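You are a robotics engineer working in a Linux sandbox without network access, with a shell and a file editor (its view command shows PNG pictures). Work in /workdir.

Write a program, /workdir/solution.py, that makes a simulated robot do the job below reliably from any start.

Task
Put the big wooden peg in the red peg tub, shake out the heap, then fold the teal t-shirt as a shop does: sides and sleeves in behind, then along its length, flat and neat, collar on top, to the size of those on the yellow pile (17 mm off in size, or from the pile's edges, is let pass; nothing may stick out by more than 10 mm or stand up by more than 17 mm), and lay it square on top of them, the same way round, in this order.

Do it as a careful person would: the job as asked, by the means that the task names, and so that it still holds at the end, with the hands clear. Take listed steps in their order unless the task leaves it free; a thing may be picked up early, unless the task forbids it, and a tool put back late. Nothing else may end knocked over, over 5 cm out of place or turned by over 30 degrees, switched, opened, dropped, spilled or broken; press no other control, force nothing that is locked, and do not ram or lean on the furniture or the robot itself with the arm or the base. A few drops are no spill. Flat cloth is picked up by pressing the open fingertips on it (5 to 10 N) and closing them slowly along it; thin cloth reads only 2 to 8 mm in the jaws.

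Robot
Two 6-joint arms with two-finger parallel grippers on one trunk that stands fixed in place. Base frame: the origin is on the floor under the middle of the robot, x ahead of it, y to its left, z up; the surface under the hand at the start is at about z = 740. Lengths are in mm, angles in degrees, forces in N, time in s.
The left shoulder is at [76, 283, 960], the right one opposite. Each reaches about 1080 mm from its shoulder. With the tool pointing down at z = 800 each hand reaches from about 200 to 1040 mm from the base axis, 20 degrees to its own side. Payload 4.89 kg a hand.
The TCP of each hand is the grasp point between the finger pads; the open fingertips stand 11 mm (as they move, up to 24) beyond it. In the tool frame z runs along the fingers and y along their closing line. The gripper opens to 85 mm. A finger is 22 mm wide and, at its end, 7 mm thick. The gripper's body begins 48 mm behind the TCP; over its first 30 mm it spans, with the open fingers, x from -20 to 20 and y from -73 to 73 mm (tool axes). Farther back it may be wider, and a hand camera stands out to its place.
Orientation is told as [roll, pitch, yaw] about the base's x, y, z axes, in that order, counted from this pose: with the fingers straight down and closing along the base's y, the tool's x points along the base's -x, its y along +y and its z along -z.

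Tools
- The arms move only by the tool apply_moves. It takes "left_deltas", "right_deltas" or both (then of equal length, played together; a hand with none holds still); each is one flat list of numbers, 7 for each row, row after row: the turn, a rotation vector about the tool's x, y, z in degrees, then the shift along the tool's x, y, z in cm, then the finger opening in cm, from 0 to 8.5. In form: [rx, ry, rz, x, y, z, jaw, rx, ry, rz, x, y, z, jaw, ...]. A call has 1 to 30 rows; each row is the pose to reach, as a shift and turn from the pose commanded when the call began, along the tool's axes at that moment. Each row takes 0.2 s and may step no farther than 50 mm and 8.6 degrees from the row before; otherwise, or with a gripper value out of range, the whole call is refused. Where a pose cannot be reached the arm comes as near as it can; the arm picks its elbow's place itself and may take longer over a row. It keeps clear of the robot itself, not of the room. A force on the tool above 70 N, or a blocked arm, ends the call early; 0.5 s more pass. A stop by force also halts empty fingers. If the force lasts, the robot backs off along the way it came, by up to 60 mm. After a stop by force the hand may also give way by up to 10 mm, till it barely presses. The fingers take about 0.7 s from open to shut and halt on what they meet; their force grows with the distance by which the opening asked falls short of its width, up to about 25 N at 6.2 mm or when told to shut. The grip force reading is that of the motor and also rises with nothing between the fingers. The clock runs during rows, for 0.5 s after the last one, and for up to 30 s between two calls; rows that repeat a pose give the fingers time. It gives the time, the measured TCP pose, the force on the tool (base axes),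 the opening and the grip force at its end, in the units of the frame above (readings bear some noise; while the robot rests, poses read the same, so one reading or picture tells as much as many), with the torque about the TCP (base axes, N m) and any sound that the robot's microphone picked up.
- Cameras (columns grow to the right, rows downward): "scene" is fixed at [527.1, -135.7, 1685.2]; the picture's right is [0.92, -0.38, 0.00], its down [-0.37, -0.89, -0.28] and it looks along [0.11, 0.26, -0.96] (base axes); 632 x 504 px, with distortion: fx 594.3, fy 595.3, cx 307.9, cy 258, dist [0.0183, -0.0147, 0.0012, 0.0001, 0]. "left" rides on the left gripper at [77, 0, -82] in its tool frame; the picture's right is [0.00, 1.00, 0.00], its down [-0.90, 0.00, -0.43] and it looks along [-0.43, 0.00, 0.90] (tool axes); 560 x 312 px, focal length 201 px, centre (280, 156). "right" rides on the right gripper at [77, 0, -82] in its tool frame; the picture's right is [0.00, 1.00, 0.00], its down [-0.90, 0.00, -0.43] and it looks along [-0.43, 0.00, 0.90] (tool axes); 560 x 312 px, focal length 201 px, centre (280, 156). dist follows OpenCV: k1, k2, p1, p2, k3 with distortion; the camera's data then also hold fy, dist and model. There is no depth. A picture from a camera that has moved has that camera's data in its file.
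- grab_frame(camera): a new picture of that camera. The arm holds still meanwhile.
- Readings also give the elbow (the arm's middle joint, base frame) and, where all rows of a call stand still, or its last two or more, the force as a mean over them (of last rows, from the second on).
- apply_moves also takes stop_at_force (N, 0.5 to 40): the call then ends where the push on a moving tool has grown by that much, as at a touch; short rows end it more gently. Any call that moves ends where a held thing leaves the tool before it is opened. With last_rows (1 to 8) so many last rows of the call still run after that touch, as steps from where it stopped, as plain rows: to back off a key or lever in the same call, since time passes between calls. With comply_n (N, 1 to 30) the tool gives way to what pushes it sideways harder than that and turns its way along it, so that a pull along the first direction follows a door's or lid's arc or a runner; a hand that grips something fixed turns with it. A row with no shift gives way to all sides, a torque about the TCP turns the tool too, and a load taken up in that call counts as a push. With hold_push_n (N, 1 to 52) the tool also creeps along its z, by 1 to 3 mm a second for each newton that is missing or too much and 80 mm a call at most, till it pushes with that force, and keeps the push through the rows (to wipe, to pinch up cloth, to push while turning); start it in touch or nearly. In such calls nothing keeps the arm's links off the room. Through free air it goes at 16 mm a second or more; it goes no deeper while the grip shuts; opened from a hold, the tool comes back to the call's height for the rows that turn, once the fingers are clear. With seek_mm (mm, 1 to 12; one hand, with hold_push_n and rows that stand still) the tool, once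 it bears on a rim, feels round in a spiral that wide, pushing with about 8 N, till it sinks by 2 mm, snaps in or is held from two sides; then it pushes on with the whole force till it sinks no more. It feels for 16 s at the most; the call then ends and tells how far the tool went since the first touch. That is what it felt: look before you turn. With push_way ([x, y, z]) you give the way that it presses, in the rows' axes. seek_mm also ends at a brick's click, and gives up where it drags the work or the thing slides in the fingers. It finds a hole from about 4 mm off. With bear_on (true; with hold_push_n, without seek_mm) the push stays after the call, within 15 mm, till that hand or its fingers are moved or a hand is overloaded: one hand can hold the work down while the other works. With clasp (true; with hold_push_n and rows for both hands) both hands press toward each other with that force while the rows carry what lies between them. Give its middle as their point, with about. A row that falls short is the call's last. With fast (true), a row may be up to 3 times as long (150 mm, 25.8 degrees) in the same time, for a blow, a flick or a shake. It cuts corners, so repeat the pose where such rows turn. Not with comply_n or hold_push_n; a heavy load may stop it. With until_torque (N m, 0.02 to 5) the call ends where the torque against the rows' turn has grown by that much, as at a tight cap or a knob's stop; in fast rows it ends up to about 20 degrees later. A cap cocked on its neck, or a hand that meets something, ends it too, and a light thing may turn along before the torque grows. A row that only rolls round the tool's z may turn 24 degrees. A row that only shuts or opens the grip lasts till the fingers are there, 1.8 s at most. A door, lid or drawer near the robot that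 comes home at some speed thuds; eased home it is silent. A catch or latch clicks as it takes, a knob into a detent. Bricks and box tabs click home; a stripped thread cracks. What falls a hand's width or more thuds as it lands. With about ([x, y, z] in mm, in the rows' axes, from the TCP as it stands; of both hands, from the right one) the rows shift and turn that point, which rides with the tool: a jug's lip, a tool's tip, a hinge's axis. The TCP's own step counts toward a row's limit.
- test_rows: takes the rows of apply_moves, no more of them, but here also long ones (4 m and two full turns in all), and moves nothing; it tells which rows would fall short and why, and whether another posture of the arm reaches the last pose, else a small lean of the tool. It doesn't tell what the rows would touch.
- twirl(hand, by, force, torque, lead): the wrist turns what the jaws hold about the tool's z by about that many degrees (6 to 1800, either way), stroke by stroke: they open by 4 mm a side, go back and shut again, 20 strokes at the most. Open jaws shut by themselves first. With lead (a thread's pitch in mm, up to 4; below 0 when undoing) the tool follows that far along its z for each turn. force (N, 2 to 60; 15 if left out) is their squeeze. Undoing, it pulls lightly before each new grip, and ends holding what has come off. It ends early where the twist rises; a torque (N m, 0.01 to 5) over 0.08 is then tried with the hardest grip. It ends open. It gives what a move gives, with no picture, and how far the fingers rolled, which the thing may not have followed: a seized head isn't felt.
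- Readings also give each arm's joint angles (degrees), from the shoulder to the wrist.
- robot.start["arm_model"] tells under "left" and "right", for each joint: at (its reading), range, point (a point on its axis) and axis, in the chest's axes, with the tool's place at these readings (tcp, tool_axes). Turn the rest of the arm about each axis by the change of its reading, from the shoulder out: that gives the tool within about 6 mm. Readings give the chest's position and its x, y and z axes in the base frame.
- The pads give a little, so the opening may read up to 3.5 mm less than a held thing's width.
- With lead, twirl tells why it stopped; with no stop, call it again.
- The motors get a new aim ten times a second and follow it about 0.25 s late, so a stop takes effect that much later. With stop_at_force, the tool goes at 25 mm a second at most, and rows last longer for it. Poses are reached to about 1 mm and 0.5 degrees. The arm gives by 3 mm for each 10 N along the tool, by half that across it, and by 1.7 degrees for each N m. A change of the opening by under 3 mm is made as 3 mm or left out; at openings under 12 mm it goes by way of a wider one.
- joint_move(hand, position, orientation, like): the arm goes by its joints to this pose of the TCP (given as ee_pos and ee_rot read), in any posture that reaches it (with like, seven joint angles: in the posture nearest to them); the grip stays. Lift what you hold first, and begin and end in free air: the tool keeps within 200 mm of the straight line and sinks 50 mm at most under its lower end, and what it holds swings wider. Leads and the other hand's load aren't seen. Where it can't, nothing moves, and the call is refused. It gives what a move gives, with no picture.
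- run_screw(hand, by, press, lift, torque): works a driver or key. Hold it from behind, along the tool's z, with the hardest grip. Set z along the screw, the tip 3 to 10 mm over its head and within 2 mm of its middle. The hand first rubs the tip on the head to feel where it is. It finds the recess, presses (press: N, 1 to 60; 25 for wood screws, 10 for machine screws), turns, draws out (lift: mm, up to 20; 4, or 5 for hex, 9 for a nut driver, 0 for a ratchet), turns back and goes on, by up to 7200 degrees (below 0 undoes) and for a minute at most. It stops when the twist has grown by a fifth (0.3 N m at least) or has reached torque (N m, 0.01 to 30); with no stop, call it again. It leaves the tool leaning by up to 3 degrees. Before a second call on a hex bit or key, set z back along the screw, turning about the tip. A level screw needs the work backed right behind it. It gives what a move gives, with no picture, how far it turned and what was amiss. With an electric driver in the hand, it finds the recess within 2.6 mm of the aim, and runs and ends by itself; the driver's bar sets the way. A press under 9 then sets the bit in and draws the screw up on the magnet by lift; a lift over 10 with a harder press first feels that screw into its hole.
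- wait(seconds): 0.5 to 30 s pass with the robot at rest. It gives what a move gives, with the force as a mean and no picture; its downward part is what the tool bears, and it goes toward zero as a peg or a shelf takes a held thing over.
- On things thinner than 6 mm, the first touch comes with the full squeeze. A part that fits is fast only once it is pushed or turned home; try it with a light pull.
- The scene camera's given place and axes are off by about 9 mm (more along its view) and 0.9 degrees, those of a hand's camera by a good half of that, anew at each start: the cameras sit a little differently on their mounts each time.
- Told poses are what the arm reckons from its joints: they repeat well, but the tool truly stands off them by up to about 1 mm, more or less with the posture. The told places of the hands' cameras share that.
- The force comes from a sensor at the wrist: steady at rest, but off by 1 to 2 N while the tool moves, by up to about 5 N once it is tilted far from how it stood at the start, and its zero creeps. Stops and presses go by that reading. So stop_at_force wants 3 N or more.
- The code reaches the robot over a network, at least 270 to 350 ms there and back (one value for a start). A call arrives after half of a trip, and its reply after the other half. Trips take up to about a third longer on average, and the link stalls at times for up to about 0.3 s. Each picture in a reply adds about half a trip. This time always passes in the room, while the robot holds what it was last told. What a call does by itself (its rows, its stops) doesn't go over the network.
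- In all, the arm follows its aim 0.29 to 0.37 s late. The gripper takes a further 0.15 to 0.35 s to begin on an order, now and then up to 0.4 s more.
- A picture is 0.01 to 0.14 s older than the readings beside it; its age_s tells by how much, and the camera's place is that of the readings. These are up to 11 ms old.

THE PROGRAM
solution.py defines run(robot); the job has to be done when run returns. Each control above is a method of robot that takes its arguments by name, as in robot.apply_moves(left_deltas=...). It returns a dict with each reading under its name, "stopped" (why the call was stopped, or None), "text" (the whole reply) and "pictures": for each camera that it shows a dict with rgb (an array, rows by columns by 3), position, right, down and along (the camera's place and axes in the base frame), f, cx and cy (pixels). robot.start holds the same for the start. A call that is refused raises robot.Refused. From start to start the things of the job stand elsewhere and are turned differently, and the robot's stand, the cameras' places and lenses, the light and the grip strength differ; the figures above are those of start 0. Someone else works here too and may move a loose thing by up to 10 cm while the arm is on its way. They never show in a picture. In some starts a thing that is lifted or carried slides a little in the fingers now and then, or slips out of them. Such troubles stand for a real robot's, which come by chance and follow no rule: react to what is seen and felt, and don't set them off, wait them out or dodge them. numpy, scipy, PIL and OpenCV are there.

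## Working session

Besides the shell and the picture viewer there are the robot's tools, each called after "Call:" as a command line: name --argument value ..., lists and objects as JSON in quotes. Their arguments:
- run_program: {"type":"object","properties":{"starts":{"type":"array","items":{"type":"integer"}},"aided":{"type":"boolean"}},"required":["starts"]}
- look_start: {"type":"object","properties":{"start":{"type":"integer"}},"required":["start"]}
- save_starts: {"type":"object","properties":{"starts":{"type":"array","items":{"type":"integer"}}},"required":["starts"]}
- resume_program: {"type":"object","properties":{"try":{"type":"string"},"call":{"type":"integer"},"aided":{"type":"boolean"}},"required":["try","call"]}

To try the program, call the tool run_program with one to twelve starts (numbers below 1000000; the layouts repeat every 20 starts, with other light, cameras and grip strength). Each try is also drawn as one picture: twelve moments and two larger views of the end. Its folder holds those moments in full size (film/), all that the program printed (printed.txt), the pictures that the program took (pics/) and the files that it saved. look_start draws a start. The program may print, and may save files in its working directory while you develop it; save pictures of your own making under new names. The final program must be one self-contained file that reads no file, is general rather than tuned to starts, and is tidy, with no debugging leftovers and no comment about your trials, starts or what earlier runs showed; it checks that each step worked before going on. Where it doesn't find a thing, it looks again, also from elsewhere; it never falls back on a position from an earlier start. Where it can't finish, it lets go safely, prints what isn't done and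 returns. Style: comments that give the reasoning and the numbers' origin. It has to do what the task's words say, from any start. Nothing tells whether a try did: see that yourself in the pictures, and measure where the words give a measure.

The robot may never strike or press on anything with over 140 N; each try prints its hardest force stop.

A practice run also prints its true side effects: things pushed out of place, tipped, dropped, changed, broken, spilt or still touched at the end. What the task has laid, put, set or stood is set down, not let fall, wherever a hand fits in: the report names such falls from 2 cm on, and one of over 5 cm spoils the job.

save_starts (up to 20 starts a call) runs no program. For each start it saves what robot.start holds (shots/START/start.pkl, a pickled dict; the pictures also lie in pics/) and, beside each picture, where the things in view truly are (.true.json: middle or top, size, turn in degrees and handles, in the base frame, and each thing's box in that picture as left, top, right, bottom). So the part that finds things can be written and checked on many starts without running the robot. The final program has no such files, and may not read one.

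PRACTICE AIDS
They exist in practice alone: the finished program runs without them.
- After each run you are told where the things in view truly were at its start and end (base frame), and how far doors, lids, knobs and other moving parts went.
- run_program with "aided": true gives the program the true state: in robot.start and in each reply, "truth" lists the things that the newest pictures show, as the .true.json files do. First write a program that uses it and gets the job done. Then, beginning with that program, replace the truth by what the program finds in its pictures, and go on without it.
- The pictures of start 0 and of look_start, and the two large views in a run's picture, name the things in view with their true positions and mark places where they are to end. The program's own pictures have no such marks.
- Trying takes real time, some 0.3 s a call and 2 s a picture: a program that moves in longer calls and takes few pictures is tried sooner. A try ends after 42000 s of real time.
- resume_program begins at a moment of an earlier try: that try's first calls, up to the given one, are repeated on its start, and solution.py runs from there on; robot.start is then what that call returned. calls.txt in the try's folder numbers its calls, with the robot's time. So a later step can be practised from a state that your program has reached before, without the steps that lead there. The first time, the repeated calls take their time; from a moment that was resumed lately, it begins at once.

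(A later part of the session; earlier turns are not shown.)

View /workdir/v/a.png

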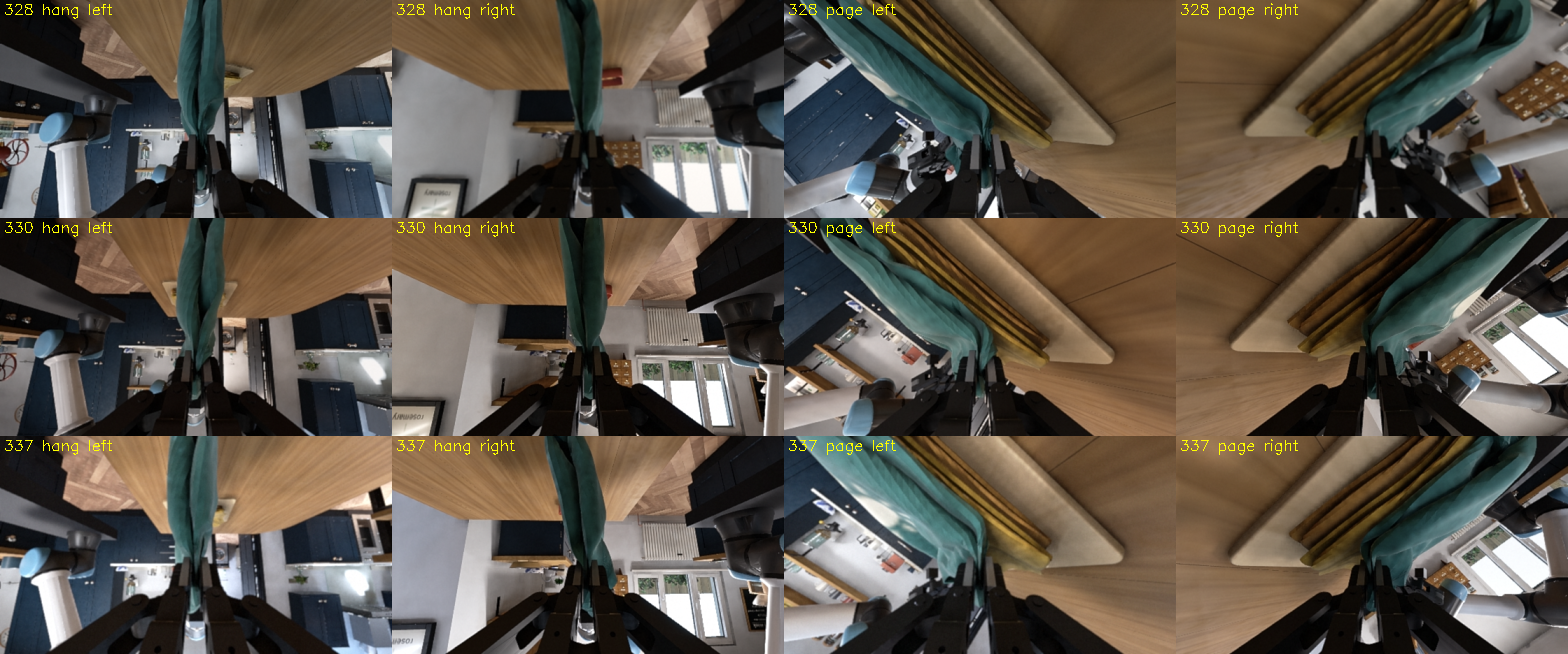

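```bash
cd /workdir; wc -l solution.py; cmp solution.py dev/final_024.txt && echo same; ls
```

```text
1673 solution.py
same
dev
pics
runs
shots
solution.py
start0
v
```

```bash
cd /workdir; cat dev/job.py
```

```text
# ---------------------------------------------------------------- the job

@dataclass(frozen=True)
class Grip:
    """Where cloth is pinched: the inner finger stays at spot, the outer one comes in from outward."""
    spot: np.ndarray
    outward: np.ndarray
    jaw: float
    near: float                              # the yaw to keep near to
    turn: float = 0.0                        # how far the hand will turn with the cloth
    step: float = 0.0                        # how much higher the inner finger rests than the outer one
    most: float = 135.0                      # the largest yaw, either way
    level: float = 0.0                       # of what the cloth lies on, over the table


@dataclass(frozen=True)
class Span:
    """Both hands holding one edge of the cloth; facing is square to it, with the left hand on the left."""
    middle: np.ndarray
    facing: float
    half: float
    yaw: dict                                # of each hand, counted from facing

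    @classmethod
    def of(cls, poses, facing=0.0):
        across = (poses["left"].tip - poses["right"].tip)[:2]
        facing += wrap(bearing(across) - 90 - facing)
        return cls((poses["left"].tip + poses["right"].tip)[:2] / 2, facing, np.linalg.norm(across) / 2,
                   {hand: pose.yaw - facing for hand, pose in poses.items()})

    def poses(self, middle, z, facing=None):
        facing = self.facing if facing is None else facing
        places = {hand: middle + left_of(heading(facing)) * SIDE[hand] * self.half for hand in HANDS}
        return keep_apart({hand: Pose(at(place, z), limited_yaw(hand, place, facing + self.yaw[hand]), jaw=0.0)
                           for hand, place in places.items()})


def inner_tip(pose, outward):
    """Where the inner finger ends; shut on cloth, the fingers stay some 4 mm apart."""
    return pose.tip - pose.axes[:, 1] * math.copysign(max(pose.jaw, 4) / 2, pose.axes[:2, 1] @ outward)


def closing(pose, outward, jaw, tilt=None):
    """A pinching pose shut to that opening, and tilted that far outward, with its inner finger in the same place."""
    lean = pose.lean if tilt is None else pose.lean - outward * (tilt + pose.lean @ outward)
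    shut = pose.but(jaw=min(jaw, pose.jaw), lean=lean)
    return shut.shifted(*(inner_tip(pose, outward) - inner_tip(shut, outward)))


def arc(starts, ends):
    """Legs that take pinched cloth over to the end poses.

    An arc 0.7 as high as a half circle leaves the flap slack, so that the rest is not dragged.
    """
    ways = {hand: np.linalg.norm((end.tip - starts[hand].tip)[:2]) for hand, end in ends.items()}
    return [{hand: starts[hand].toward(end, t).but(
        tip=starts[hand].toward(end, (1 - math.cos(math.pi * t)) / 2).tip + vec(0, 0, 0.35 * ways[hand] * math.sin(math.pi * t)),
        jaw=0.0) for hand, end in ends.items()} for t in np.linspace(0, 1, 1 + max(7, round(max(ways.values()) / 20)))[1:]]


# Poses of the left hand (x, y, height over the table, yaw, lean); the right hand mirrors them.
# The first four turn the cameras widely, which their calibration needs.
SURVEY = [(600, 330, 300, 80, (0, -10)), (560, 260, 360, 0, (-10, 0)),
          (620, 200, 210, -45, (-15, 10)), (620, 200, 320, -90, (0, 0))]
OTHER_VIEWS = [(560, 160, 380, 0, (-10, 0)), (520, 420, 300, 0, (-10, 0)), (760, 260, 380, 0, (5, 0))]
CLOTH_IN_JAWS = 0.4                          # cloth reads 1 to 8 mm, empty jaws 0
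SHAKES = 10                                  # at most; a heap needs two, a half folded shirt up to seven
FOLDINGS = 3                                 # at most
HOLDING_LEAN = 38.0                          # leaning out so far, two arms have room to hold a packet's shoulders


class Job:
    def __init__(self, robot):
        self.robot, self.arms = robot, Arms(robot)
        self.mount = {hand: np.zeros(6) for hand in HANDS}
        self.table = 740.0                   # as told; felt before it matters
        self.edge = self.tub = self.pile = self.peg = self.heap = self.bench = None

    # ------------------------------------------------------------ looking and feeling

    def picture(self, hand):
        data = self.robot.grab_frame(camera=hand)["pictures"][hand]
        keep(self, hand, data)  # DEV
        return Picture.of(data, self.arms.gap(hand)).corrected(self.mount[hand])

    def overview(self, x, y, height, yaw, lean):
        self.arms.travel({hand: Pose(vec(x, SIDE[hand] * y, self.table + height), SIDE[hand] * yaw,
                                     vec(lean[0], SIDE[hand] * lean[1])) for hand in HANDS})
        return [self.picture(hand) for hand in HANDS]

    def search(self, name, find, pictures=()):
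        """What find makes of the pictures, or else of new ones from elsewhere."""
        for view in (None, *OTHER_VIEWS):
            found = find(self.overview(*view) if view else pictures) if view or pictures else None
            if found is not None:
                return found
        raise Failed(f"the {name} is nowhere to be seen")

    def whole_table(self, height, step=3.0):
        return Grid(self.edge.place(300, 0), (290, 720), self.table + height, step, self.edge.axis)

    def aside(self, hand, spot):
        """Where a hand waits while the other one works at spot."""
        y = SIDE[hand] * max(SIDE[hand] * spot[1] + 400, 150)
        return Pose(vec(520, y, self.table + 230), float(np.clip(self.arms.pose[hand].yaw, -90, 90)))

    def look_down(self, hand, spot, height, yaw):
        """A picture from straight above spot. Leaning back by 12 degrees puts the fingers out of its way."""
        pose = Pose(np.zeros(3), yaw, -12 * heading(yaw))
        pose = pose.but(tip=at(spot, self.table + height) - pose.axes @ (CAMERA_ON_TOOL - vec(0, 0, TIP)))
        self.arms.travel({hand: pose, OTHER[hand]: self.aside(OTHER[hand], spot)})
        return [self.picture(hand)]

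    def feel_height(self, hand, spot, above):
        """The height of the surface at spot, felt with shut fingers from a height that is surely above it."""
        pose = Pose(at(spot, above), self.arms.pose[hand].yaw, jaw=0.0)
        self.arms.travel({hand: pose.shifted(0, 0, 50), OTHER[hand]: self.aside(OTHER[hand], spot)}, {hand: pose})
        self.arms.move({hand: pose.shifted(0, 0, -75)}, step=5, stop_at_force=4)
        touched, height = self.arms.reply["stopped"], self.arms.pose[hand].tip[2]
        self.arms.move({hand: pose.shifted(0, 0, 50)})
        if not touched:
            raise Failed("nothing is felt where a surface was seen")
        return height

    def survey(self):
        """Calibrates the hand cameras, finds all things and feels the table's and the pile's height."""
        shots = [(hand, Picture.of(self.robot.start["pictures"][hand], self.arms.gap(hand))) for hand in HANDS]
        for view in SURVEY:
            shots += zip(HANDS, self.overview(*view))
        self.mount = calibrate(shots, self.table)
        pictures = [picture.corrected(self.mount[hand]) for hand, picture in shots]
        self.edge = find_front_edge(pictures, self.table)
        self.tub = self.search("tub", self.tub_in, pictures)
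        self.pile = self.search("yellow pile", self.pile_in, pictures)
        self.peg = self.search("peg", self.peg_in, pictures)
        self.heap = self.search("teal shirt", self.shirt_in, pictures)
        spots = np.array([at(self.edge.place(u, v), 0) for u in range(50, 201, 25) for v in range(0, 351, 25)])
        room = np.min([box.distance(spots) for box in (self.tub, self.pile, self.peg, self.heap)], axis=0)
        # The lower of two places counts, in case that something lies at one.
        first = spots[np.argmax(room)]
        second = spots[np.argmax(np.minimum(room, np.linalg.norm(spots - first, axis=1) / 2))]
        self.table = min([self.feel_height("left", spot, self.table + 35) for spot in (first, second)])
        # Folded cloth has hollows, so the higher of two places counts.
        self.pile = replace(self.pile, top=max(self.feel_height("right", self.pile.place(u, u), self.table + 80) for u in (-35, 35)))
        self.measure_pile()
        log("survey", self.table, self.edge, self.tub, self.pile, self.peg)  # DEV

    def tub_in(self, pictures):
        return find_box(pictures, self.whole_table(30), is_red, 4000)

    def pile_in(self, pictures):
        return find_box(pictures, self.whole_table(40), is_yellow, 15000)

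    def shirt_in(self, pictures):
        return find_box(pictures, self.whole_table(20), is_teal, 8000)

    def peg_in(self, pictures, near=None):
        grid = self.whole_table(PEG_HEIGHT, 2.0) if near is None else Grid(near, (170, 170), self.table + PEG_HEIGHT, 1.5)
        score, peg = find_peg(pictures, grid, self.board)
        return peg if score > 0.46 else None          # a peg scores 0.53 to 0.76, anything else under 0.39

    def measure_pile(self):
        """Looks closely at the top shirt of the pile; its outline is widest 10 mm under its top."""
        top = self.pile.top
        for _ in range(3):
            pictures = self.look_down("right", self.pile.centre, 360, wrist_yaw(bearing(self.pile.axis) + 90, 90))
            seen = find_box(pictures, Grid(self.pile.centre, (280, 280), top - 10, 1.0), is_yellow, 15000)
            seen = seen or self.search("yellow pile", self.pile_in)
            centred = np.linalg.norm(seen.centre - self.pile.centre) < 20
            self.pile = replace(seen, top=top)
            if centred:
                self.pile = collar_end(pictures, self.pile)
                return
        raise Failed("the yellow pile cannot be made out")

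    # ------------------------------------------------------------ the peg

    def look_at_tub(self, hand):
        """Measures the tub's rim, 40 mm high; tells whether something wooden lies in it."""
        for _ in range(3):
            yaw = wrist_yaw(bearing(self.tub.axis), self.arms.pose[hand].yaw)
            pictures = self.look_down(hand, self.tub.centre, 270, yaw)
            seen = find_box(pictures, Grid(self.tub.centre, (220, 220), self.table + 38, 1.0), is_red, 4000)
            seen = seen or self.search("tub", self.tub_in)
            centred = np.linalg.norm(seen.centre - self.tub.centre) < 20
            self.tub = replace(seen, top=self.table + 40)
            if centred:
                inside = Grid(seen.centre, (seen.length / 2 - 8, seen.width / 2 - 8), self.table + 25, 1.0, seen.axis)
                wood = largest_patch(is_wood(top_view(pictures, inside)[0])).sum()
                log("in tub", wood, self.tub)  # DEV
                return wood > PEG_LENGTH * PEG_WIDTH / 3
        raise Failed("the tub cannot be made out")

    def take_peg(self, hand):
        """Grips the peg across its middle; tells whether the hand has it."""
        yaw = wrist_yaw(bearing(self.peg.axis), self.arms.pose[hand].yaw)
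        peg = self.peg_in(self.look_down(hand, self.peg.centre, 240, yaw), self.peg.centre)
        self.peg = peg or self.search("peg", self.peg_in)
        if peg is None:
            return False
        # A last look from just above, for the peg may have been moved while the hand came.
        grip = Pose(at(peg.centre, self.table + 2), wrist_yaw(bearing(peg.axis), yaw), jaw=50.0)
        self.arms.move({hand: grip.shifted(0, 0, 55)})
        again = self.peg_in([self.picture(hand)], peg.centre)
        if again is None or np.linalg.norm(again.centre - peg.centre) > 8 or abs(again.axis @ peg.axis) < 0.98:
            self.peg = again or peg
            self.arms.move({hand: grip.shifted(0, 0, 130)})
            return False
        self.arms.move({hand: grip.shifted(0, 0, PEG_HEIGHT + 6)})
        self.arms.move({hand: grip}, step=6, stop_at_force=5)
        if self.arms.pose[hand].tip[2] < self.table + 7:
            self.arms.move({hand: grip.but(jaw=0.0)})
            if abs(self.arms.gap(hand) - PEG_WIDTH) < 6:
                return True
        self.arms.move({hand: grip.shifted(0, 0, 10)}, {hand: grip.shifted(0, 0, 130)})
        return False

    def lower_peg(self, hand, over):
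        """Carries the peg level to a pose and lowers it till it bears; lets go and rises only if that is low down."""
        here = self.arms.pose[hand]
        self.arms.move({hand: here.but(tip=at(here.tip, over.tip[2]))}, {hand: over})
        if self.arms.gap(hand) > 6:
            self.arms.move({hand: over.but(tip=at(over.tip, self.table))}, step=6, stop_at_force=4)
            if self.arms.pose[hand].tip[2] > self.table + 25:
                return False
        # Opened any wider, the fingers would push the tub.
        opened = self.arms.pose[hand].but(jaw=PEG_WIDTH + 12)
        self.arms.move({hand: opened})
        self.arms.move({hand: opened.but(tip=at(opened.tip, self.table + 130))})
        return True

    def set_peg_down(self, hand):
        """Sets the peg on the tub's floor, passing low over the rim; failing that, back where it lay."""
        taken = self.arms.pose[hand]
        for _ in range(3):
            yaw = wrist_yaw(bearing(self.tub.axis), self.arms.pose[hand].yaw)
            over = Pose(at(self.tub.centre, self.tub.top + 22), yaw, jaw=0.0)
            if self.lower_peg(hand, over):
                return
            # Stopped on the rim: the tub is no longer where it was seen.
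            self.arms.move({hand: over.shifted(*(55 * heading(yaw)), 70).but(lean=-12 * heading(yaw))})
            seen = find_box([self.picture(hand)], Grid(self.tub.centre, (220, 220), self.table + 38, 1.0), is_red, 4000)
            self.tub = replace(seen or self.tub, top=self.tub.top)
        self.lower_peg(hand, taken.but(tip=at(taken.tip, self.tub.top + 22)))
        raise Failed("the peg does not go into the tub")

    def peg_to_tub(self):
        hand = "left" if self.tub.centre[1] + self.peg.centre[1] > 0 else "right"
        self.look_at_tub(hand)
        for _ in range(7):
            if any(self.take_peg(hand) for _ in range(3)):
                self.set_peg_down(hand)
                if self.look_at_tub(hand):
                    return
        raise Failed("the peg is not in the tub")

    # ------------------------------------------------------------ handling cloth

    @property
    def tabletop(self):
        """Of the table's edges, only the near one comes into play."""
        return Box(self.edge.place(500, 0), self.edge.axis, 1000, 2000, self.table)

    @property
    def board(self):
        """The board under the pile; it shows by up to 30 mm all round and is 10 mm thick."""
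        return replace(self.pile.grown(30), top=self.table + 10)

    def note_obstacles(self):
        """From now on the hands keep out of these boxes; the margins cover the gaps between the hands' points."""
        self.arms.obstacles = [replace(self.tub.grown(7), top=self.tub.top + 3), self.pile.grown(7), self.board, self.tabletop]

    def choose_bench(self):
        """The frame in which the shirt is to lie, collar near: with room round its sleeves, and in reach."""
        outline = ((20, 140), (60, 200), (108, 235), (170, 195), (230, 165), (300, 165), (370, 165), (435, 165))
< truncated lines 278-662 >
...rt(strip.place(115, 0), 380, 24)
        profile(cloth, strip)  # DEV
        packet = cloth.from_collar(cloth.centred(strip, 50, length - 20))
        packet = replace(packet, length=cloth.end(packet, 0))
        log("packet", np.round(strip.local(packet.centre)), round(packet.length), round(packet.width))  # DEV
        force_mishap(self, "packet")  # DEV
        if abs(packet.length - length - 6) > 22:
            raise Mishap("the hem does not stay folded")
        return cloth, packet, np.mean(list(hem.values()))

    # ------------------------------------------------------------ laying it on the pile

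    def plan_shoulders(self, grips):
        """Pinches for one hand after the other, the first leaning out of the second's way; as hand -> (pose, outward)."""
        options = {hand: [option for option in self.grip_poses(hand, grips[hand], (0, 10, -10, 20, -20, 30, -30))
                          if self.is_clear(hand, closing(*option[1:], 0.0, HOLDING_LEAN).but(yaw=option[1].yaw - 4 * SIDE[hand]))]
                   for hand in HANDS}
        choices = sorted(product(options["left"], options["right"]), key=lambda choice: sum(option[0] ** 2 for option in choice))
        for choice in choices:
            plan = {hand: option[1:] for hand, option in zip(HANDS, choice)}
            for first, second in (HANDS, HANDS[::-1]):
                if all(arm_clearance({first: closing(*plan[first], 0.0, HOLDING_LEAN), second: pose}) > ARM_GAP - 4
                       for pose in (plan[second][0], plan[second][0].shifted(0, 0, 40), closing(*plan[second], 0.0, 20))):
                    return {first: plan[first], second: plan[second]}
        raise Mishap("the hands cannot get at the shoulders")

    def pinch_stack(self, hand, pose, outward):
        """Pinches all layers of the packet's edge; gives the thickness held.

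        The inner finger holds the stack down with 8 N. The hand tilts more and more as it shuts, so that the
        outer finger keeps just over the table and pushes the lowest layers up into the jaws as well.
        """
        self.arms.move({hand: pose.shifted(0, 0, 52)})
        if not self.come_down({hand: pose}):
            return 0.0
        self.arms.play({hand: [self.arms.pose[hand]] * 7}, hold_push_n=8)
        pose, felt = self.arms.pose[hand], self.arms.measured(hand, pose)
        # The fingers swing on links: wide open they are 13 mm shorter than shut.
        height = inner_tip(felt, outward)[2] + 13 * ((pose.jaw - 12) / 73) ** 2 - self.table
        feel(self, hand, outward, "pressed %.1f" % height)  # DEV
        jaws = [*np.arange(pose.jaw, 11, -4), 8.0]
        poses = [pose]
        for jaw in jaws:
            # The fingers' outer faces are 7 mm farther apart than the opening; a row may turn by 7 degrees.
            tilt = math.degrees(math.asin(np.clip(height - 0.5, 0, 12) / (jaw + 7)))
            poses.append(closing(pose, outward, jaw, min(tilt, 30, 7 - poses[-1].lean @ outward)))
        poses = poses[1:]
        # The jaws begin two rows later than the arm, so they are told two rows earlier.
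        rows = [pose.but(jaw=jaw) for pose, jaw in zip([poses[0]] * 3 + poses + poses[-1:], [jaws[0], *jaws[:-1]] + [0.0] * 4)]
        self.arms.play({hand: rows}, hold_push_n=8)
        feel(self, hand, outward, "shut")  # DEV
        self.arms.move({hand: closing(self.arms.pose[hand], outward, 0.0, HOLDING_LEAN).shifted(0, 0, 4)})
        feel(self, hand, outward, "leant", True)  # DEV
        return self.arms.gap(hand)

    def take_packet(self, cloth, packet, hem):
        """Pinches the packet at both shoulders; gives the u at which it is held.

        Held from its sides, all layers keep their lengths and the collar stays free.
        """
        stage(self, "pile")  # DEV
        hold = np.clip(hem, 40, 70) + 18             # the whole width of a finger bears on the hem
        log("hold", round(hold))  # DEV
        # The fingers close 15 degrees askew, which gives the wrists the travel to turn the packet over.
        # The inner one stands on the pressed stack, 39 mm in and 4 mm high, the outer one just beside it.
        grips = {hand: Grip(packet.place(hold, SIDE[hand] * (edge - 39)), heading(bearing(packet.axis) + SIDE[hand] * 105),
                            54.7, -SIDE[hand] * 165, step=4, most=195)
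                 for hand, edge in zip(HANDS, cloth.sides(packet, [hold])[:, 0])}
        plan = self.plan_shoulders(grips)
        log("shoulders", [(h[0], np.round(packet.local(p.tip)), round(p.yaw), np.round(p.lean)) for h, (p, _) in plan.items()])  # DEV
        self.arms.travel({hand: pose.shifted(*(outward * wait), 90).but(yaw=float(np.clip(pose.yaw, -most, most)))
                          for (hand, (pose, outward)), (wait, most) in zip(plan.items(), ((0, 180), (130, 140)))})
        for hand, (pose, outward) in plan.items():
            # All layers read 4.2 mm or more, the upper half alone about 3. A second pinch takes a deeper bite.
            if self.pinch_stack(hand, pose, outward) < 3.8:
                self.arms.move({hand: self.arms.pose[hand].but(jaw=pose.jaw)}, {hand: pose.shifted(0, 0, 12)})
                deeper = pose.shifted(*(8 * packet.axis - 4 * outward), 0).but(jaw=pose.jaw + 10)
                if self.pinch_stack(hand, deeper, outward) < 3.0:
                    raise Mishap("the shoulders cannot be pinched")
        return hold

    def lay_on_pile(self, packet, hold):
        """Turns the held packet face up in the air and draws it onto the pile from the near edge, like a page."""
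        # It comes to rest 2 mm left of where it is aimed.
        pile, held = replace(self.pile, centre=self.pile.place(0, -2)), dict(self.arms.pose)
        hang = packet.length - hold + 10             # how far it hangs below the fingertips

        def poses(frame, u, z, roll, wider=0.0):
            """Both hands at u in a frame, with the packet turned over by that share of half a turn."""
            result = {}
            for hand, pose in held.items():
                slant = -SIDE[hand] * (pose.yaw - bearing(packet.axis)) - 90
                way = heading(bearing(frame.axis) - SIDE[hand] * (slant + roll * (180 - 2 * slant)))
                result[hand] = Pose(at(frame.place(u, packet.local(pose.tip)[1] + wider * SIDE[hand]), z),
                                    bearing(frame.axis) - SIDE[hand] * (90 + slant * (1 - 2 * roll)),
                                    (HOLDING_LEAN + 14 * math.sin(math.pi * roll) + 4 * roll) * way, 0.0)
            return result

        self.carry(*path_apart([poses(packet, hold + 30, self.table + 70, 0.15),
                                poses(packet, hold + 95, self.table + hang - 20, 0.4),
                                poses(packet, hold + 115, pile.top + hang + 25, 0.5)], held), step=28)
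        # The pinches have gathered up some 35 mm of its width. Drawing the hands apart gives that back;
        # where the gathers catch, it takes a second pull.
        half, most = Span.of(held).half, min(pile.width + 48 - packet.width, 50) / 2
        for limit in (most, most - 2):
            wider = self.stretch(bearing(packet.axis), 2 * (half + limit), 2.0).half - half
            log("wider %.1f" % wider)  # DEV
            if wider > most - 6:
                break
        peek(self, "hang")  # DEV
        # Its lower end touches down 25 mm short and is dragged into place, which keeps it straight.
        end = packet.length / 2 - hold + 1
        near = end - hang - 25
        self.carry(*path_apart([poses(pile, near, pile.top + hang + 25, 0.5, wider)], self.arms.pose), step=28)
        # Till the hands are low, the collar is kept pointing up: hanging down, it would be caught under the packet.
        self.carry(*path_apart([poses(pile, near, pile.top + hang - 5, 0.5, wider),
                                poses(pile, near + 0.45 * hang, pile.top + 0.62 * hang, 0.625, wider),
                                poses(pile, end - 40, pile.top + 45, 0.75, wider),
                                poses(pile, end - 18, pile.top + 25, 0.75, wider)], self.arms.pose), step=20)
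        peek(self, "page")  # DEV
        # The hands go on as they roll the collar down, or the cloth behind them would buckle.
        self.carry(*path_apart([poses(pile, end, pile.top + 20, 1.0, wider)], self.arms.pose), step=20)
        peek(self, "laid")  # DEV
        opened = {hand: pose.but(jaw=30.0) for hand, pose in self.arms.pose.items()}
        self.arms.move(opened)
        self.arms.move(*[{hand: pose.shifted(*(out * SIDE[hand] * left_of(pile.axis)), up) for hand, pose in opened.items()}
                         for out, up in ((45, 0), (60, 40), (60, 110))], step=20)

    def look_at_packet(self):
        """The packet on the pile, each corner seen from nearly straight above."""
        pile = self.pile
        yaw = wrist_yaw(bearing(pile.axis) + 90, 90)
        pictures = [self.look_down("right", pile.place(u, v), pile.top - self.table + 320, yaw)[0]
                    for u, v in ((-90, -60), (90, -60), (90, 60), (-90, 60))]
        return Cloth(pictures, Grid(pile.centre, (200, 180), pile.top + 14, 1.0, pile.axis), self.tabletop)

    def smooth(self, packet):
        """Strokes both shoulders a little apart and forward, which takes up slack behind the collar.

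        The strokes are short and opposed, or they would drag the whole packet along.
        """
        def poses(stroke, height):
            return {hand: Pose(at(packet.place(packet.length / 2 - 38 + 0.6 * stroke, SIDE[hand] * (54 + stroke)), self.pile.top + height),
                               bearing(packet.axis) - SIDE[hand] * 90, -25 * SIDE[hand] * left_of(packet.axis), 0.0) for hand in HANDS}

        low, stroked = keep_apart(poses(0, 7)), poses(10, 7)
        self.arms.travel(keep_apart(poses(0, 90), low))
        if self.come_down(low):
            self.arms.play({hand: [pose] * 6 for hand, pose in self.arms.pose.items()}, hold_push_n=4)
            self.arms.move({hand: pose.shifted(*(stroked[hand].tip - low[hand].tip)) for hand, pose in self.arms.pose.items()},
                           step=2.5, hold_push_n=4)
            say(self, "stroked"); log("smoothed")  # DEV
        self.arms.move({hand: pose.shifted(0, 0, 90) for hand, pose in self.arms.pose.items()}, step=20)

    def check_on_pile(self):
        """Smooths the packet if it is short or has a hump behind the collar, and holds it against the task's limits."""
        pile = self.pile
        # The yellow shirts' rounded rims and their collars' tips lie outside the outline that was measured.
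        size = vec(pile.length + 13, pile.width + 7)
        for strokes_left in (2, 1, 0):
            stage(self, "first")  # DEV
            cloth = self.look_at_packet()
            verdict(self, cloth, "FIRST")  # DEV
            if not (cloth.area and cloth.whole and cloth.face_up):
                raise Mishap("the shirt does not lie face up on the pile")
            packet = cloth.boxed(cloth.centred(pile, -90, 60))
            off_size = vec(packet.length, packet.width) - size
            height, hump = cloth.standing_up(pile.top)
            u, v = packet.local(hump)
            slack = off_size[0] < -8 or (height > 7 and u > -25 and abs(v) < 60)
            log("VERDICT", vec(packet.length, packet.width), pile.local(cloth.points).max(axis=0), pile.local(cloth.points).min(axis=0), "turn %.1f" % wrap(bearing(packet.axis) - bearing(pile.axis)), "hump %d %d" % (u, v), [round(float(x), 1) for x in (np.abs(off_size).max(), 0, 0, height + 2)])  # DEV
            # A stroke adds up to 6 mm to the length and 4 mm to the width.
            if not (strokes_left and slack and (off_size < (6, 9)).all()):
                break
            self.smooth(packet)
        force_mishap(self, "pile")  # DEV
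        placed = pile.local(cloth.points)
        edges = [*cloth.sides(packet, range(-90, 61, 10)), [cloth.end(replace(packet, axis=-packet.axis), v) for v in range(-70, 71, 10)]]
        # Each limit is the task's, less 2 mm for what the pictures may be off. They also round a peak off by 2 mm.
        measures = {"off in size": (np.abs(off_size).max(), 15),
                    "off the pile's edges": (np.abs([placed.max(axis=0) - size / 2, placed.min(axis=0) + size / 2]).max(), 15),
                    "sticking out": (max(np.max(edge) - np.median(edge) for edge in edges), 8),
                    "standing up": (height + 2, 15)}
        report = ", ".join(f"{amount:.0f} mm {name}" for name, (amount, _) in measures.items())
        if any(amount > limit for amount, limit in measures.values()):
            raise Mishap(f"the folded shirt is not neat enough: {report}")
        print(f"The shirt lies on the pile, {packet.length:.0f} by {packet.width:.0f} mm: {report}.")

    # ------------------------------------------------------------ the whole

    def fold_and_stack(self):
        """Shakes the shirt out, folds it and lays it on the pile; starts over if that does not turn out well."""
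        self.choose_bench()
        self.note_obstacles()
        spot, end = self.heap.centre, None
        for foldings_left in reversed(range(FOLDINGS)):
            try:
                cloth, shirt = self.shake_out(spot, end)
                cloth, strip = self.fold_sides(cloth, shirt)
                cloth, packet, hem = self.fold_across(cloth, strip)
                self.measure_pile()
                self.note_obstacles()
                self.lay_on_pile(packet, self.take_packet(cloth, packet, hem))
                self.check_on_pile()
                return
            except (Mishap, self.robot.Refused) as mishap:
                log("MISHAP", mishap)  # DEV
                if not foldings_left:
                    raise
                print(f"Starting over with the shirt, as {mishap}.")
                self.put_down()
                # A packet falls open when taken by its collar end, a strip when taken by its hem.
                seen = self.search("teal shirt", self.shirt_in)
                spot = seen.centre
                end = self.pile.axis if self.pile.holds(spot) else self.bench.axis * (1 if seen.length > 350 else -1)

    def withdraw(self):
        """Sets down what the hands may still hold and takes them clear of everything."""
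        if self.bench:
            self.put_down()
        self.arms.travel({hand: Pose(vec(480, SIDE[hand] * 330, self.table + 320), self.arms.pose[hand].yaw) for hand in HANDS})


def run(robot):
    job = Job(robot)
    begin(job)  # DEV
    undone = ["put the peg in the tub", "shake the shirt out, fold it and lay it on the pile"]
    try:
        job.survey()
        for step in (job.peg_to_tub, job.fold_and_stack):
            step()
            undone.pop(0)
    except (Failed, robot.Refused) as trouble:
        print(f"Not done: {'; '.join(undone)} ({trouble}).")
    job.withdraw()
```

```bash
cd /workdir; sed -n 275,480p dev/job.py
```

```text
    def choose_bench(self):
        """The frame in which the shirt is to lie, collar near: with room round its sleeves, and in reach."""
        outline = ((20, 140), (60, 200), (108, 235), (170, 195), (230, 165), (300, 165), (370, 165), (435, 165))
        spots = np.array([(u, share * v) for u, v in outline for share in np.linspace(-1, 1, 7)])
        best = (-np.inf, None)
        for u, v in product(range(16, 200, 10), range(-300, 301, 5)):
            bench = Box(self.edge.place(u, v), self.edge.axis)
            points = np.c_[bench.place(spots[:, :1], spots[:, 1:]), np.full(len(spots), self.table + 5)]
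            tub, pile, board = (box.distance(points).min() for box in (self.tub, self.pile, self.board))
            # Arms reach the hem well up to x = 890 and have room at the collar from x = 430 on.
            score = (min(tub - 15, pile - 21, board, 55) - 0.5 * max(bench.centre[0] + SHIRT_LENGTH - 890, 0)
                     - 0.1 * max(430 - bench.centre[0], 0) - 0.03 * abs(bench.centre[1]))
            best = max(best, (score, bench), key=lambda entry: entry[0])
        self.bench = best[1]
        log("bench", self.bench, best[0])  # DEV

    def look_at_shirt(self, spot, height=400, thick=6):
        """The shirt's outline, seen by both hands from its two sides. Thick is how high its edges are."""
        for attempt in range(4):
            spot = vec(np.clip(spot[0], 470, 780), np.clip(spot[1], -300, 300))
            self.arms.travel({hand: Pose(at(spot + vec(0, SIDE[hand] * 125), self.table + height - 106), -SIDE[hand] * 90)
                              for hand in HANDS})
            cloth = Cloth([self.picture(hand) for hand in HANDS], Grid(spot, (400, 340), self.table + thick / 2, 1.5), self.tabletop)
            show(self, cloth)  # DEV
            if cloth.area and cloth.whole:
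                return cloth
            spot = cloth.middle if cloth.area else self.search("teal shirt", self.shirt_in).centre
            height = min(height + 70, 520)
        raise Failed("the shirt cannot be seen whole")

    def is_clear(self, hand, pose):
        """Whether the arm can take a pose and rise from it, with only the fingertips near the table."""
        return bool(hand_points(pose, 10)[:, 2].min() > self.table + 10 and self.arms.is_free(pose)
                    and arm_links(hand, pose) and arm_links(hand, pose.shifted(0, 0, 40)))

    def grip_poses(self, hand, grip, turns):
        """Poses for a grip as (cost, pose, outward), cheapest first.

        Both fingertips must bear on the cloth, so the hand leans only square to its closing line.
        A finger beyond the table's edge would hook under it.
        """
        options = []
        for turn, lean in product(turns, range(-44, 45, 4)):
            outward = heading(bearing(grip.outward) + turn)
            pose = Pose(at(grip.spot + outward * grip.jaw / 2, self.table + grip.level + 2 + 11 * math.sin(math.radians(abs(lean)))),
                        wrist_yaw(bearing(outward) - 90, grip.near, grip.turn, grip.most),
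                        left_of(outward) * lean - outward * math.degrees(grip.step / (grip.jaw + 7)), grip.jaw)
            if self.tabletop.grown(-14).holds(grip.spot + outward * grip.jaw) and self.is_clear(hand, pose):
                options.append((abs(lean) + 1.5 * abs(turn), pose, outward))
        return sorted(options, key=lambda option: option[0])

    def plan_pinch(self, grips, turns=(0, 10, -10, 20, -20, 30, -30, 45, -45)):
        """The cheapest poses for the grips that keep the arms apart, as hand -> (pose, outward); or None."""
        choices = sorted(product(*(self.grip_poses(hand, grip, turns) for hand, grip in grips.items())),
                         key=lambda choice: sum(option[0] ** 2 for option in choice))
        for choice in choices[:3000]:
            plan = {hand: option[1:] for hand, option in zip(grips, choice)}
            if len(plan) == 1 or all(
                    arm_clearance({hand: closing(*plan[hand], jaw) for hand in HANDS}) > ARM_GAP for jaw in (85.0, 0.0)):
                return plan
        return None

    def come_down(self, poses):
        """Lowers the hands to just over these poses, gently in case that something is in the way; tells whether they got there."""
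        self.arms.move({hand: pose.shifted(0, 0, 7) for hand, pose in poses.items()}, step=10, stop_at_force=10)
        return all(np.linalg.norm(self.arms.pose[hand].tip - pose.tip) < 17 for hand, pose in poses.items())

    def pinch(self, plan, above=70, clear_of=None, least=CLOTH_IN_JAWS):
        """Presses the open fingers on the cloth with 7 N and shuts them along it; tells whether all hands hold it.

        If only one hand pinches, the other waits clear of the place where it will go.
        """
        if plan is None:
            raise Mishap("the hands cannot get at the cloth")
        poses = {hand: pose for hand, (pose, _) in plan.items()}
        idle = {hand: self.aside(hand, clear_of) for hand in HANDS if hand not in plan}
        # Where one arm passes over the other, it has to come down later.
        hovers = [{hand: within_reach(hand, pose.shifted(0, 0, above + extra)) for (hand, pose), extra in zip(poses.items(), extras)}
                  for extras in ((0, 0), (50, -25), (-25, 50))]
        hover = max(hovers, key=lambda hover: min(arm_clearance({**idle, **hover}), ARM_GAP))
        self.arms.travel({**idle, **hover})
        if self.come_down(poses):
            rows = {}
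            for hand, (pose, outward) in plan.items():
                jaws = [pose.jaw] * 2 + list(np.arange(pose.jaw - 8, 11, -8)) + [0.0] * 2
                rows[hand] = [closing(pose, outward, jaw) for jaw in jaws]
            self.arms.play(rows, hold_push_n=7)
            say(self, "pinched")  # DEV
            if all(least < self.arms.gap(hand) < 16 for hand in plan):
                return True
        self.let_go(plan, vec(0, 0))
        return False

    def carry(self, *legs, **options):
        """Moves with cloth in the hands, and checks that it stays there."""
        self.arms.move(*legs, **options)
        say(self, "carried")  # DEV
        for hand, goal in legs[-1].items():
            if self.arms.gap(hand) < CLOTH_IN_JAWS:
                raise Mishap("the cloth slipped out of a hand")
            if not options.get("stop_at_force") and np.linalg.norm(self.arms.pose[hand].tip - goal.tip) > 35:
                raise Mishap("an arm was held up")

    def let_go(self, hands, wipe, jaw=30.0, rise=3.0):
        """Opens the fingers a little, strokes the end that they held flat along wipe, and lifts them."""
        opened = {hand: self.arms.pose[hand].but(jaw=jaw) for hand in hands}
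        self.arms.move(opened)
        legs = [{hand: pose.shifted(*(share * wipe), height) for hand, pose in opened.items()}
                for share, height in ((1, rise), (1.3, 45), (1.3, 90))]
        self.arms.move(*(path_apart(legs, opened) if len(opened) == 2 else legs), step=23)

    def stretch(self, facing, most, step):
        """Draws the hands apart till the edge between them is taut, and eases it again."""
        span, poses = Span.of(self.arms.pose, facing), dict(self.arms.pose)
        across = left_of(heading(span.facing))
        self.carry({hand: pose.shifted(*(across * SIDE[hand] * max(most / 2 - span.half, 1)), 0) for hand, pose in poses.items()},
                   step=step, stop_at_force=4)
        span = Span.of(self.arms.pose, facing)
        log("taut at", round(2 * span.half))  # DEV
        return replace(span, half=span.half - step)

    def shake(self, span, middle, low, high):
        """Shakes the hanging shirt twice, up and down; each turning point is given twice, as fast rows cut corners."""
        down, up = (span.poses(middle, self.table + height) for height in (low, high))
        self.carry(down, up, up, down, down, up, up, down, down, step=140, turn=24, fast=True)

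    def put_down(self, hanging=False):
        """Lays whatever cloth the hands still hold on the table, and frees them.

        Cloth that hangs, also over the table's edge, is first drawn wholly onto the table.
        """
        holding = [hand for hand in HANDS if self.arms.pose[hand].jaw == 0 and self.arms.gap(hand) > CLOTH_IN_JAWS]
        height = max((self.arms.pose[hand].tip[2] for hand in holding), default=0)
        if holding and (hanging or height > self.table + 110):
            for u, z in ((80, max(height, self.table + 200)), (400, self.table + 20)):
                spot = self.bench.place(u, 0)
                if len(holding) == 2:
                    self.arms.move(Span.of(self.arms.pose).poses(spot, z, 0.0))
                else:
                    hand, = holding
                    self.arms.travel({hand: Pose(at(spot, z), self.arms.pose[hand].yaw, jaw=0.0),
                                      OTHER[hand]: self.aside(OTHER[hand], spot)})
        low = [hand for hand in HANDS if self.arms.pose[hand].tip[2] < self.table + 140]
        if low:
            self.let_go(low, vec(0, 0))

    # ------------------------------------------------------------ shaking out

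    def corner_grip(self, hand, corner, turn):
        """On the pile, both fingers keep well inside its edges, so that they pinch nothing but the teal shirt."""
        place, outward, _ = corner
        grip = Grip(place - 21 * outward, outward, 34, -SIDE[hand] * 45, turn)
        if not self.pile.grown(10).holds(grip.spot):
            return grip
        return replace(grip, spot=self.pile.place(*np.clip(self.pile.local(place), (-62, -54), (62, 54))),
                       level=self.pile.top - self.table + 3)

    def plan_corners(self, pairs, facing, skip):
        """A pinch at the first pair of corners that the hands can get at and turn to facing, or at a later one."""
        plans = []
        for pair in pairs[:20]:
            left, right = sorted(pair, key=lambda corner: -corner[0] @ heading(70))
            turn = wrap(facing + 90 - bearing(left[0] - right[0]))
            plan = self.plan_pinch({hand: self.corner_grip(hand, corner, turn) for hand, corner in zip(HANDS, (left, right))},
                                   turns=(0, 20, -20, 45, -45))
            plans += [plan] if plan else []
            if len(plans) > skip:
                break
        return plans[-1] if plans else None

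    def plan_hem(self, hem, face_up):
        """A pinch at both ends of the hem, if the wrists can turn the shirt's face away from the robot from there."""
        facing = bearing(hem.axis if face_up else -hem.axis)
        across = left_of(heading(facing))
        grips = {hand: Grip(hem.centre + across * SIDE[hand] * (hem.width / 2 - 15) + 20 * hem.axis, -hem.axis, 32,
                            facing - SIDE[hand] * 90, -facing) for hand in HANDS}
        return self.plan_pinch(grips) if abs(facing) < 125 else None

    def spread_crosswise(self):
        """Shakes the shirt by what the hands hold, the sleeves if all went well, and lays it out from right to left.

        That bares the hem. Lying crosswise, it then needs just a quarter turn, whichever face is up.
        """
        span = Span.of(self.arms.pose, -45.0)
        # The hem, 330 mm under the sleeves, is to land wholly on the table and within 1000 mm of the left shoulder.
        x = max(self.edge.centre[0] + 170, 640)
        landing = vec(x, max(self.bench.centre[1] - 160, SHOULDER[1] - math.sqrt(1000 ** 2 - (x + SLEEVE_SPAN / 2 - SHOULDER[0]) ** 2)))
        aloft = vec(630, landing[1])
        self.carry({hand: pose.shifted(0, 0, 130) for hand, pose in self.arms.pose.items()},
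                   *[span.poses(span.middle + share * (aloft - span.middle), self.table + 180 + 200 * share,
                                span.facing + share * (-90 - span.facing)) for share in (0.33, 0.67, 1.0)])
        span = self.stretch(-90.0, SLEEVE_SPAN + 30, 5.0)
        self.shake(span, aloft, 370, 480)
        self.carry(*[span.poses(landing + vec(0, y), self.table + height)
                     for y, height in ((0, 360), (0, 310), (90, 213), (190, 117), (240, 68), (290, 20))])
        self.let_go(HANDS, vec(0, 0), jaw=50.0)

    def spread_lengthwise(self, inward, trailing_end, brush=False):
        """Shakes the shirt by one end and draws it up over the table's edge, which smooths it.

        Inward is the way from the hands to the rest of it. The other end is left that far from the table's edge.
        With brush, it is first drawn down over that edge, which frees sleeves that lie on its back.
        """
        span = Span.of(self.arms.pose)
        span = replace(span, half=min(span.half, BODY_WIDTH / 2))
        square, middle = bearing(self.bench.axis), self.edge.local(self.bench.centre)[1]
```

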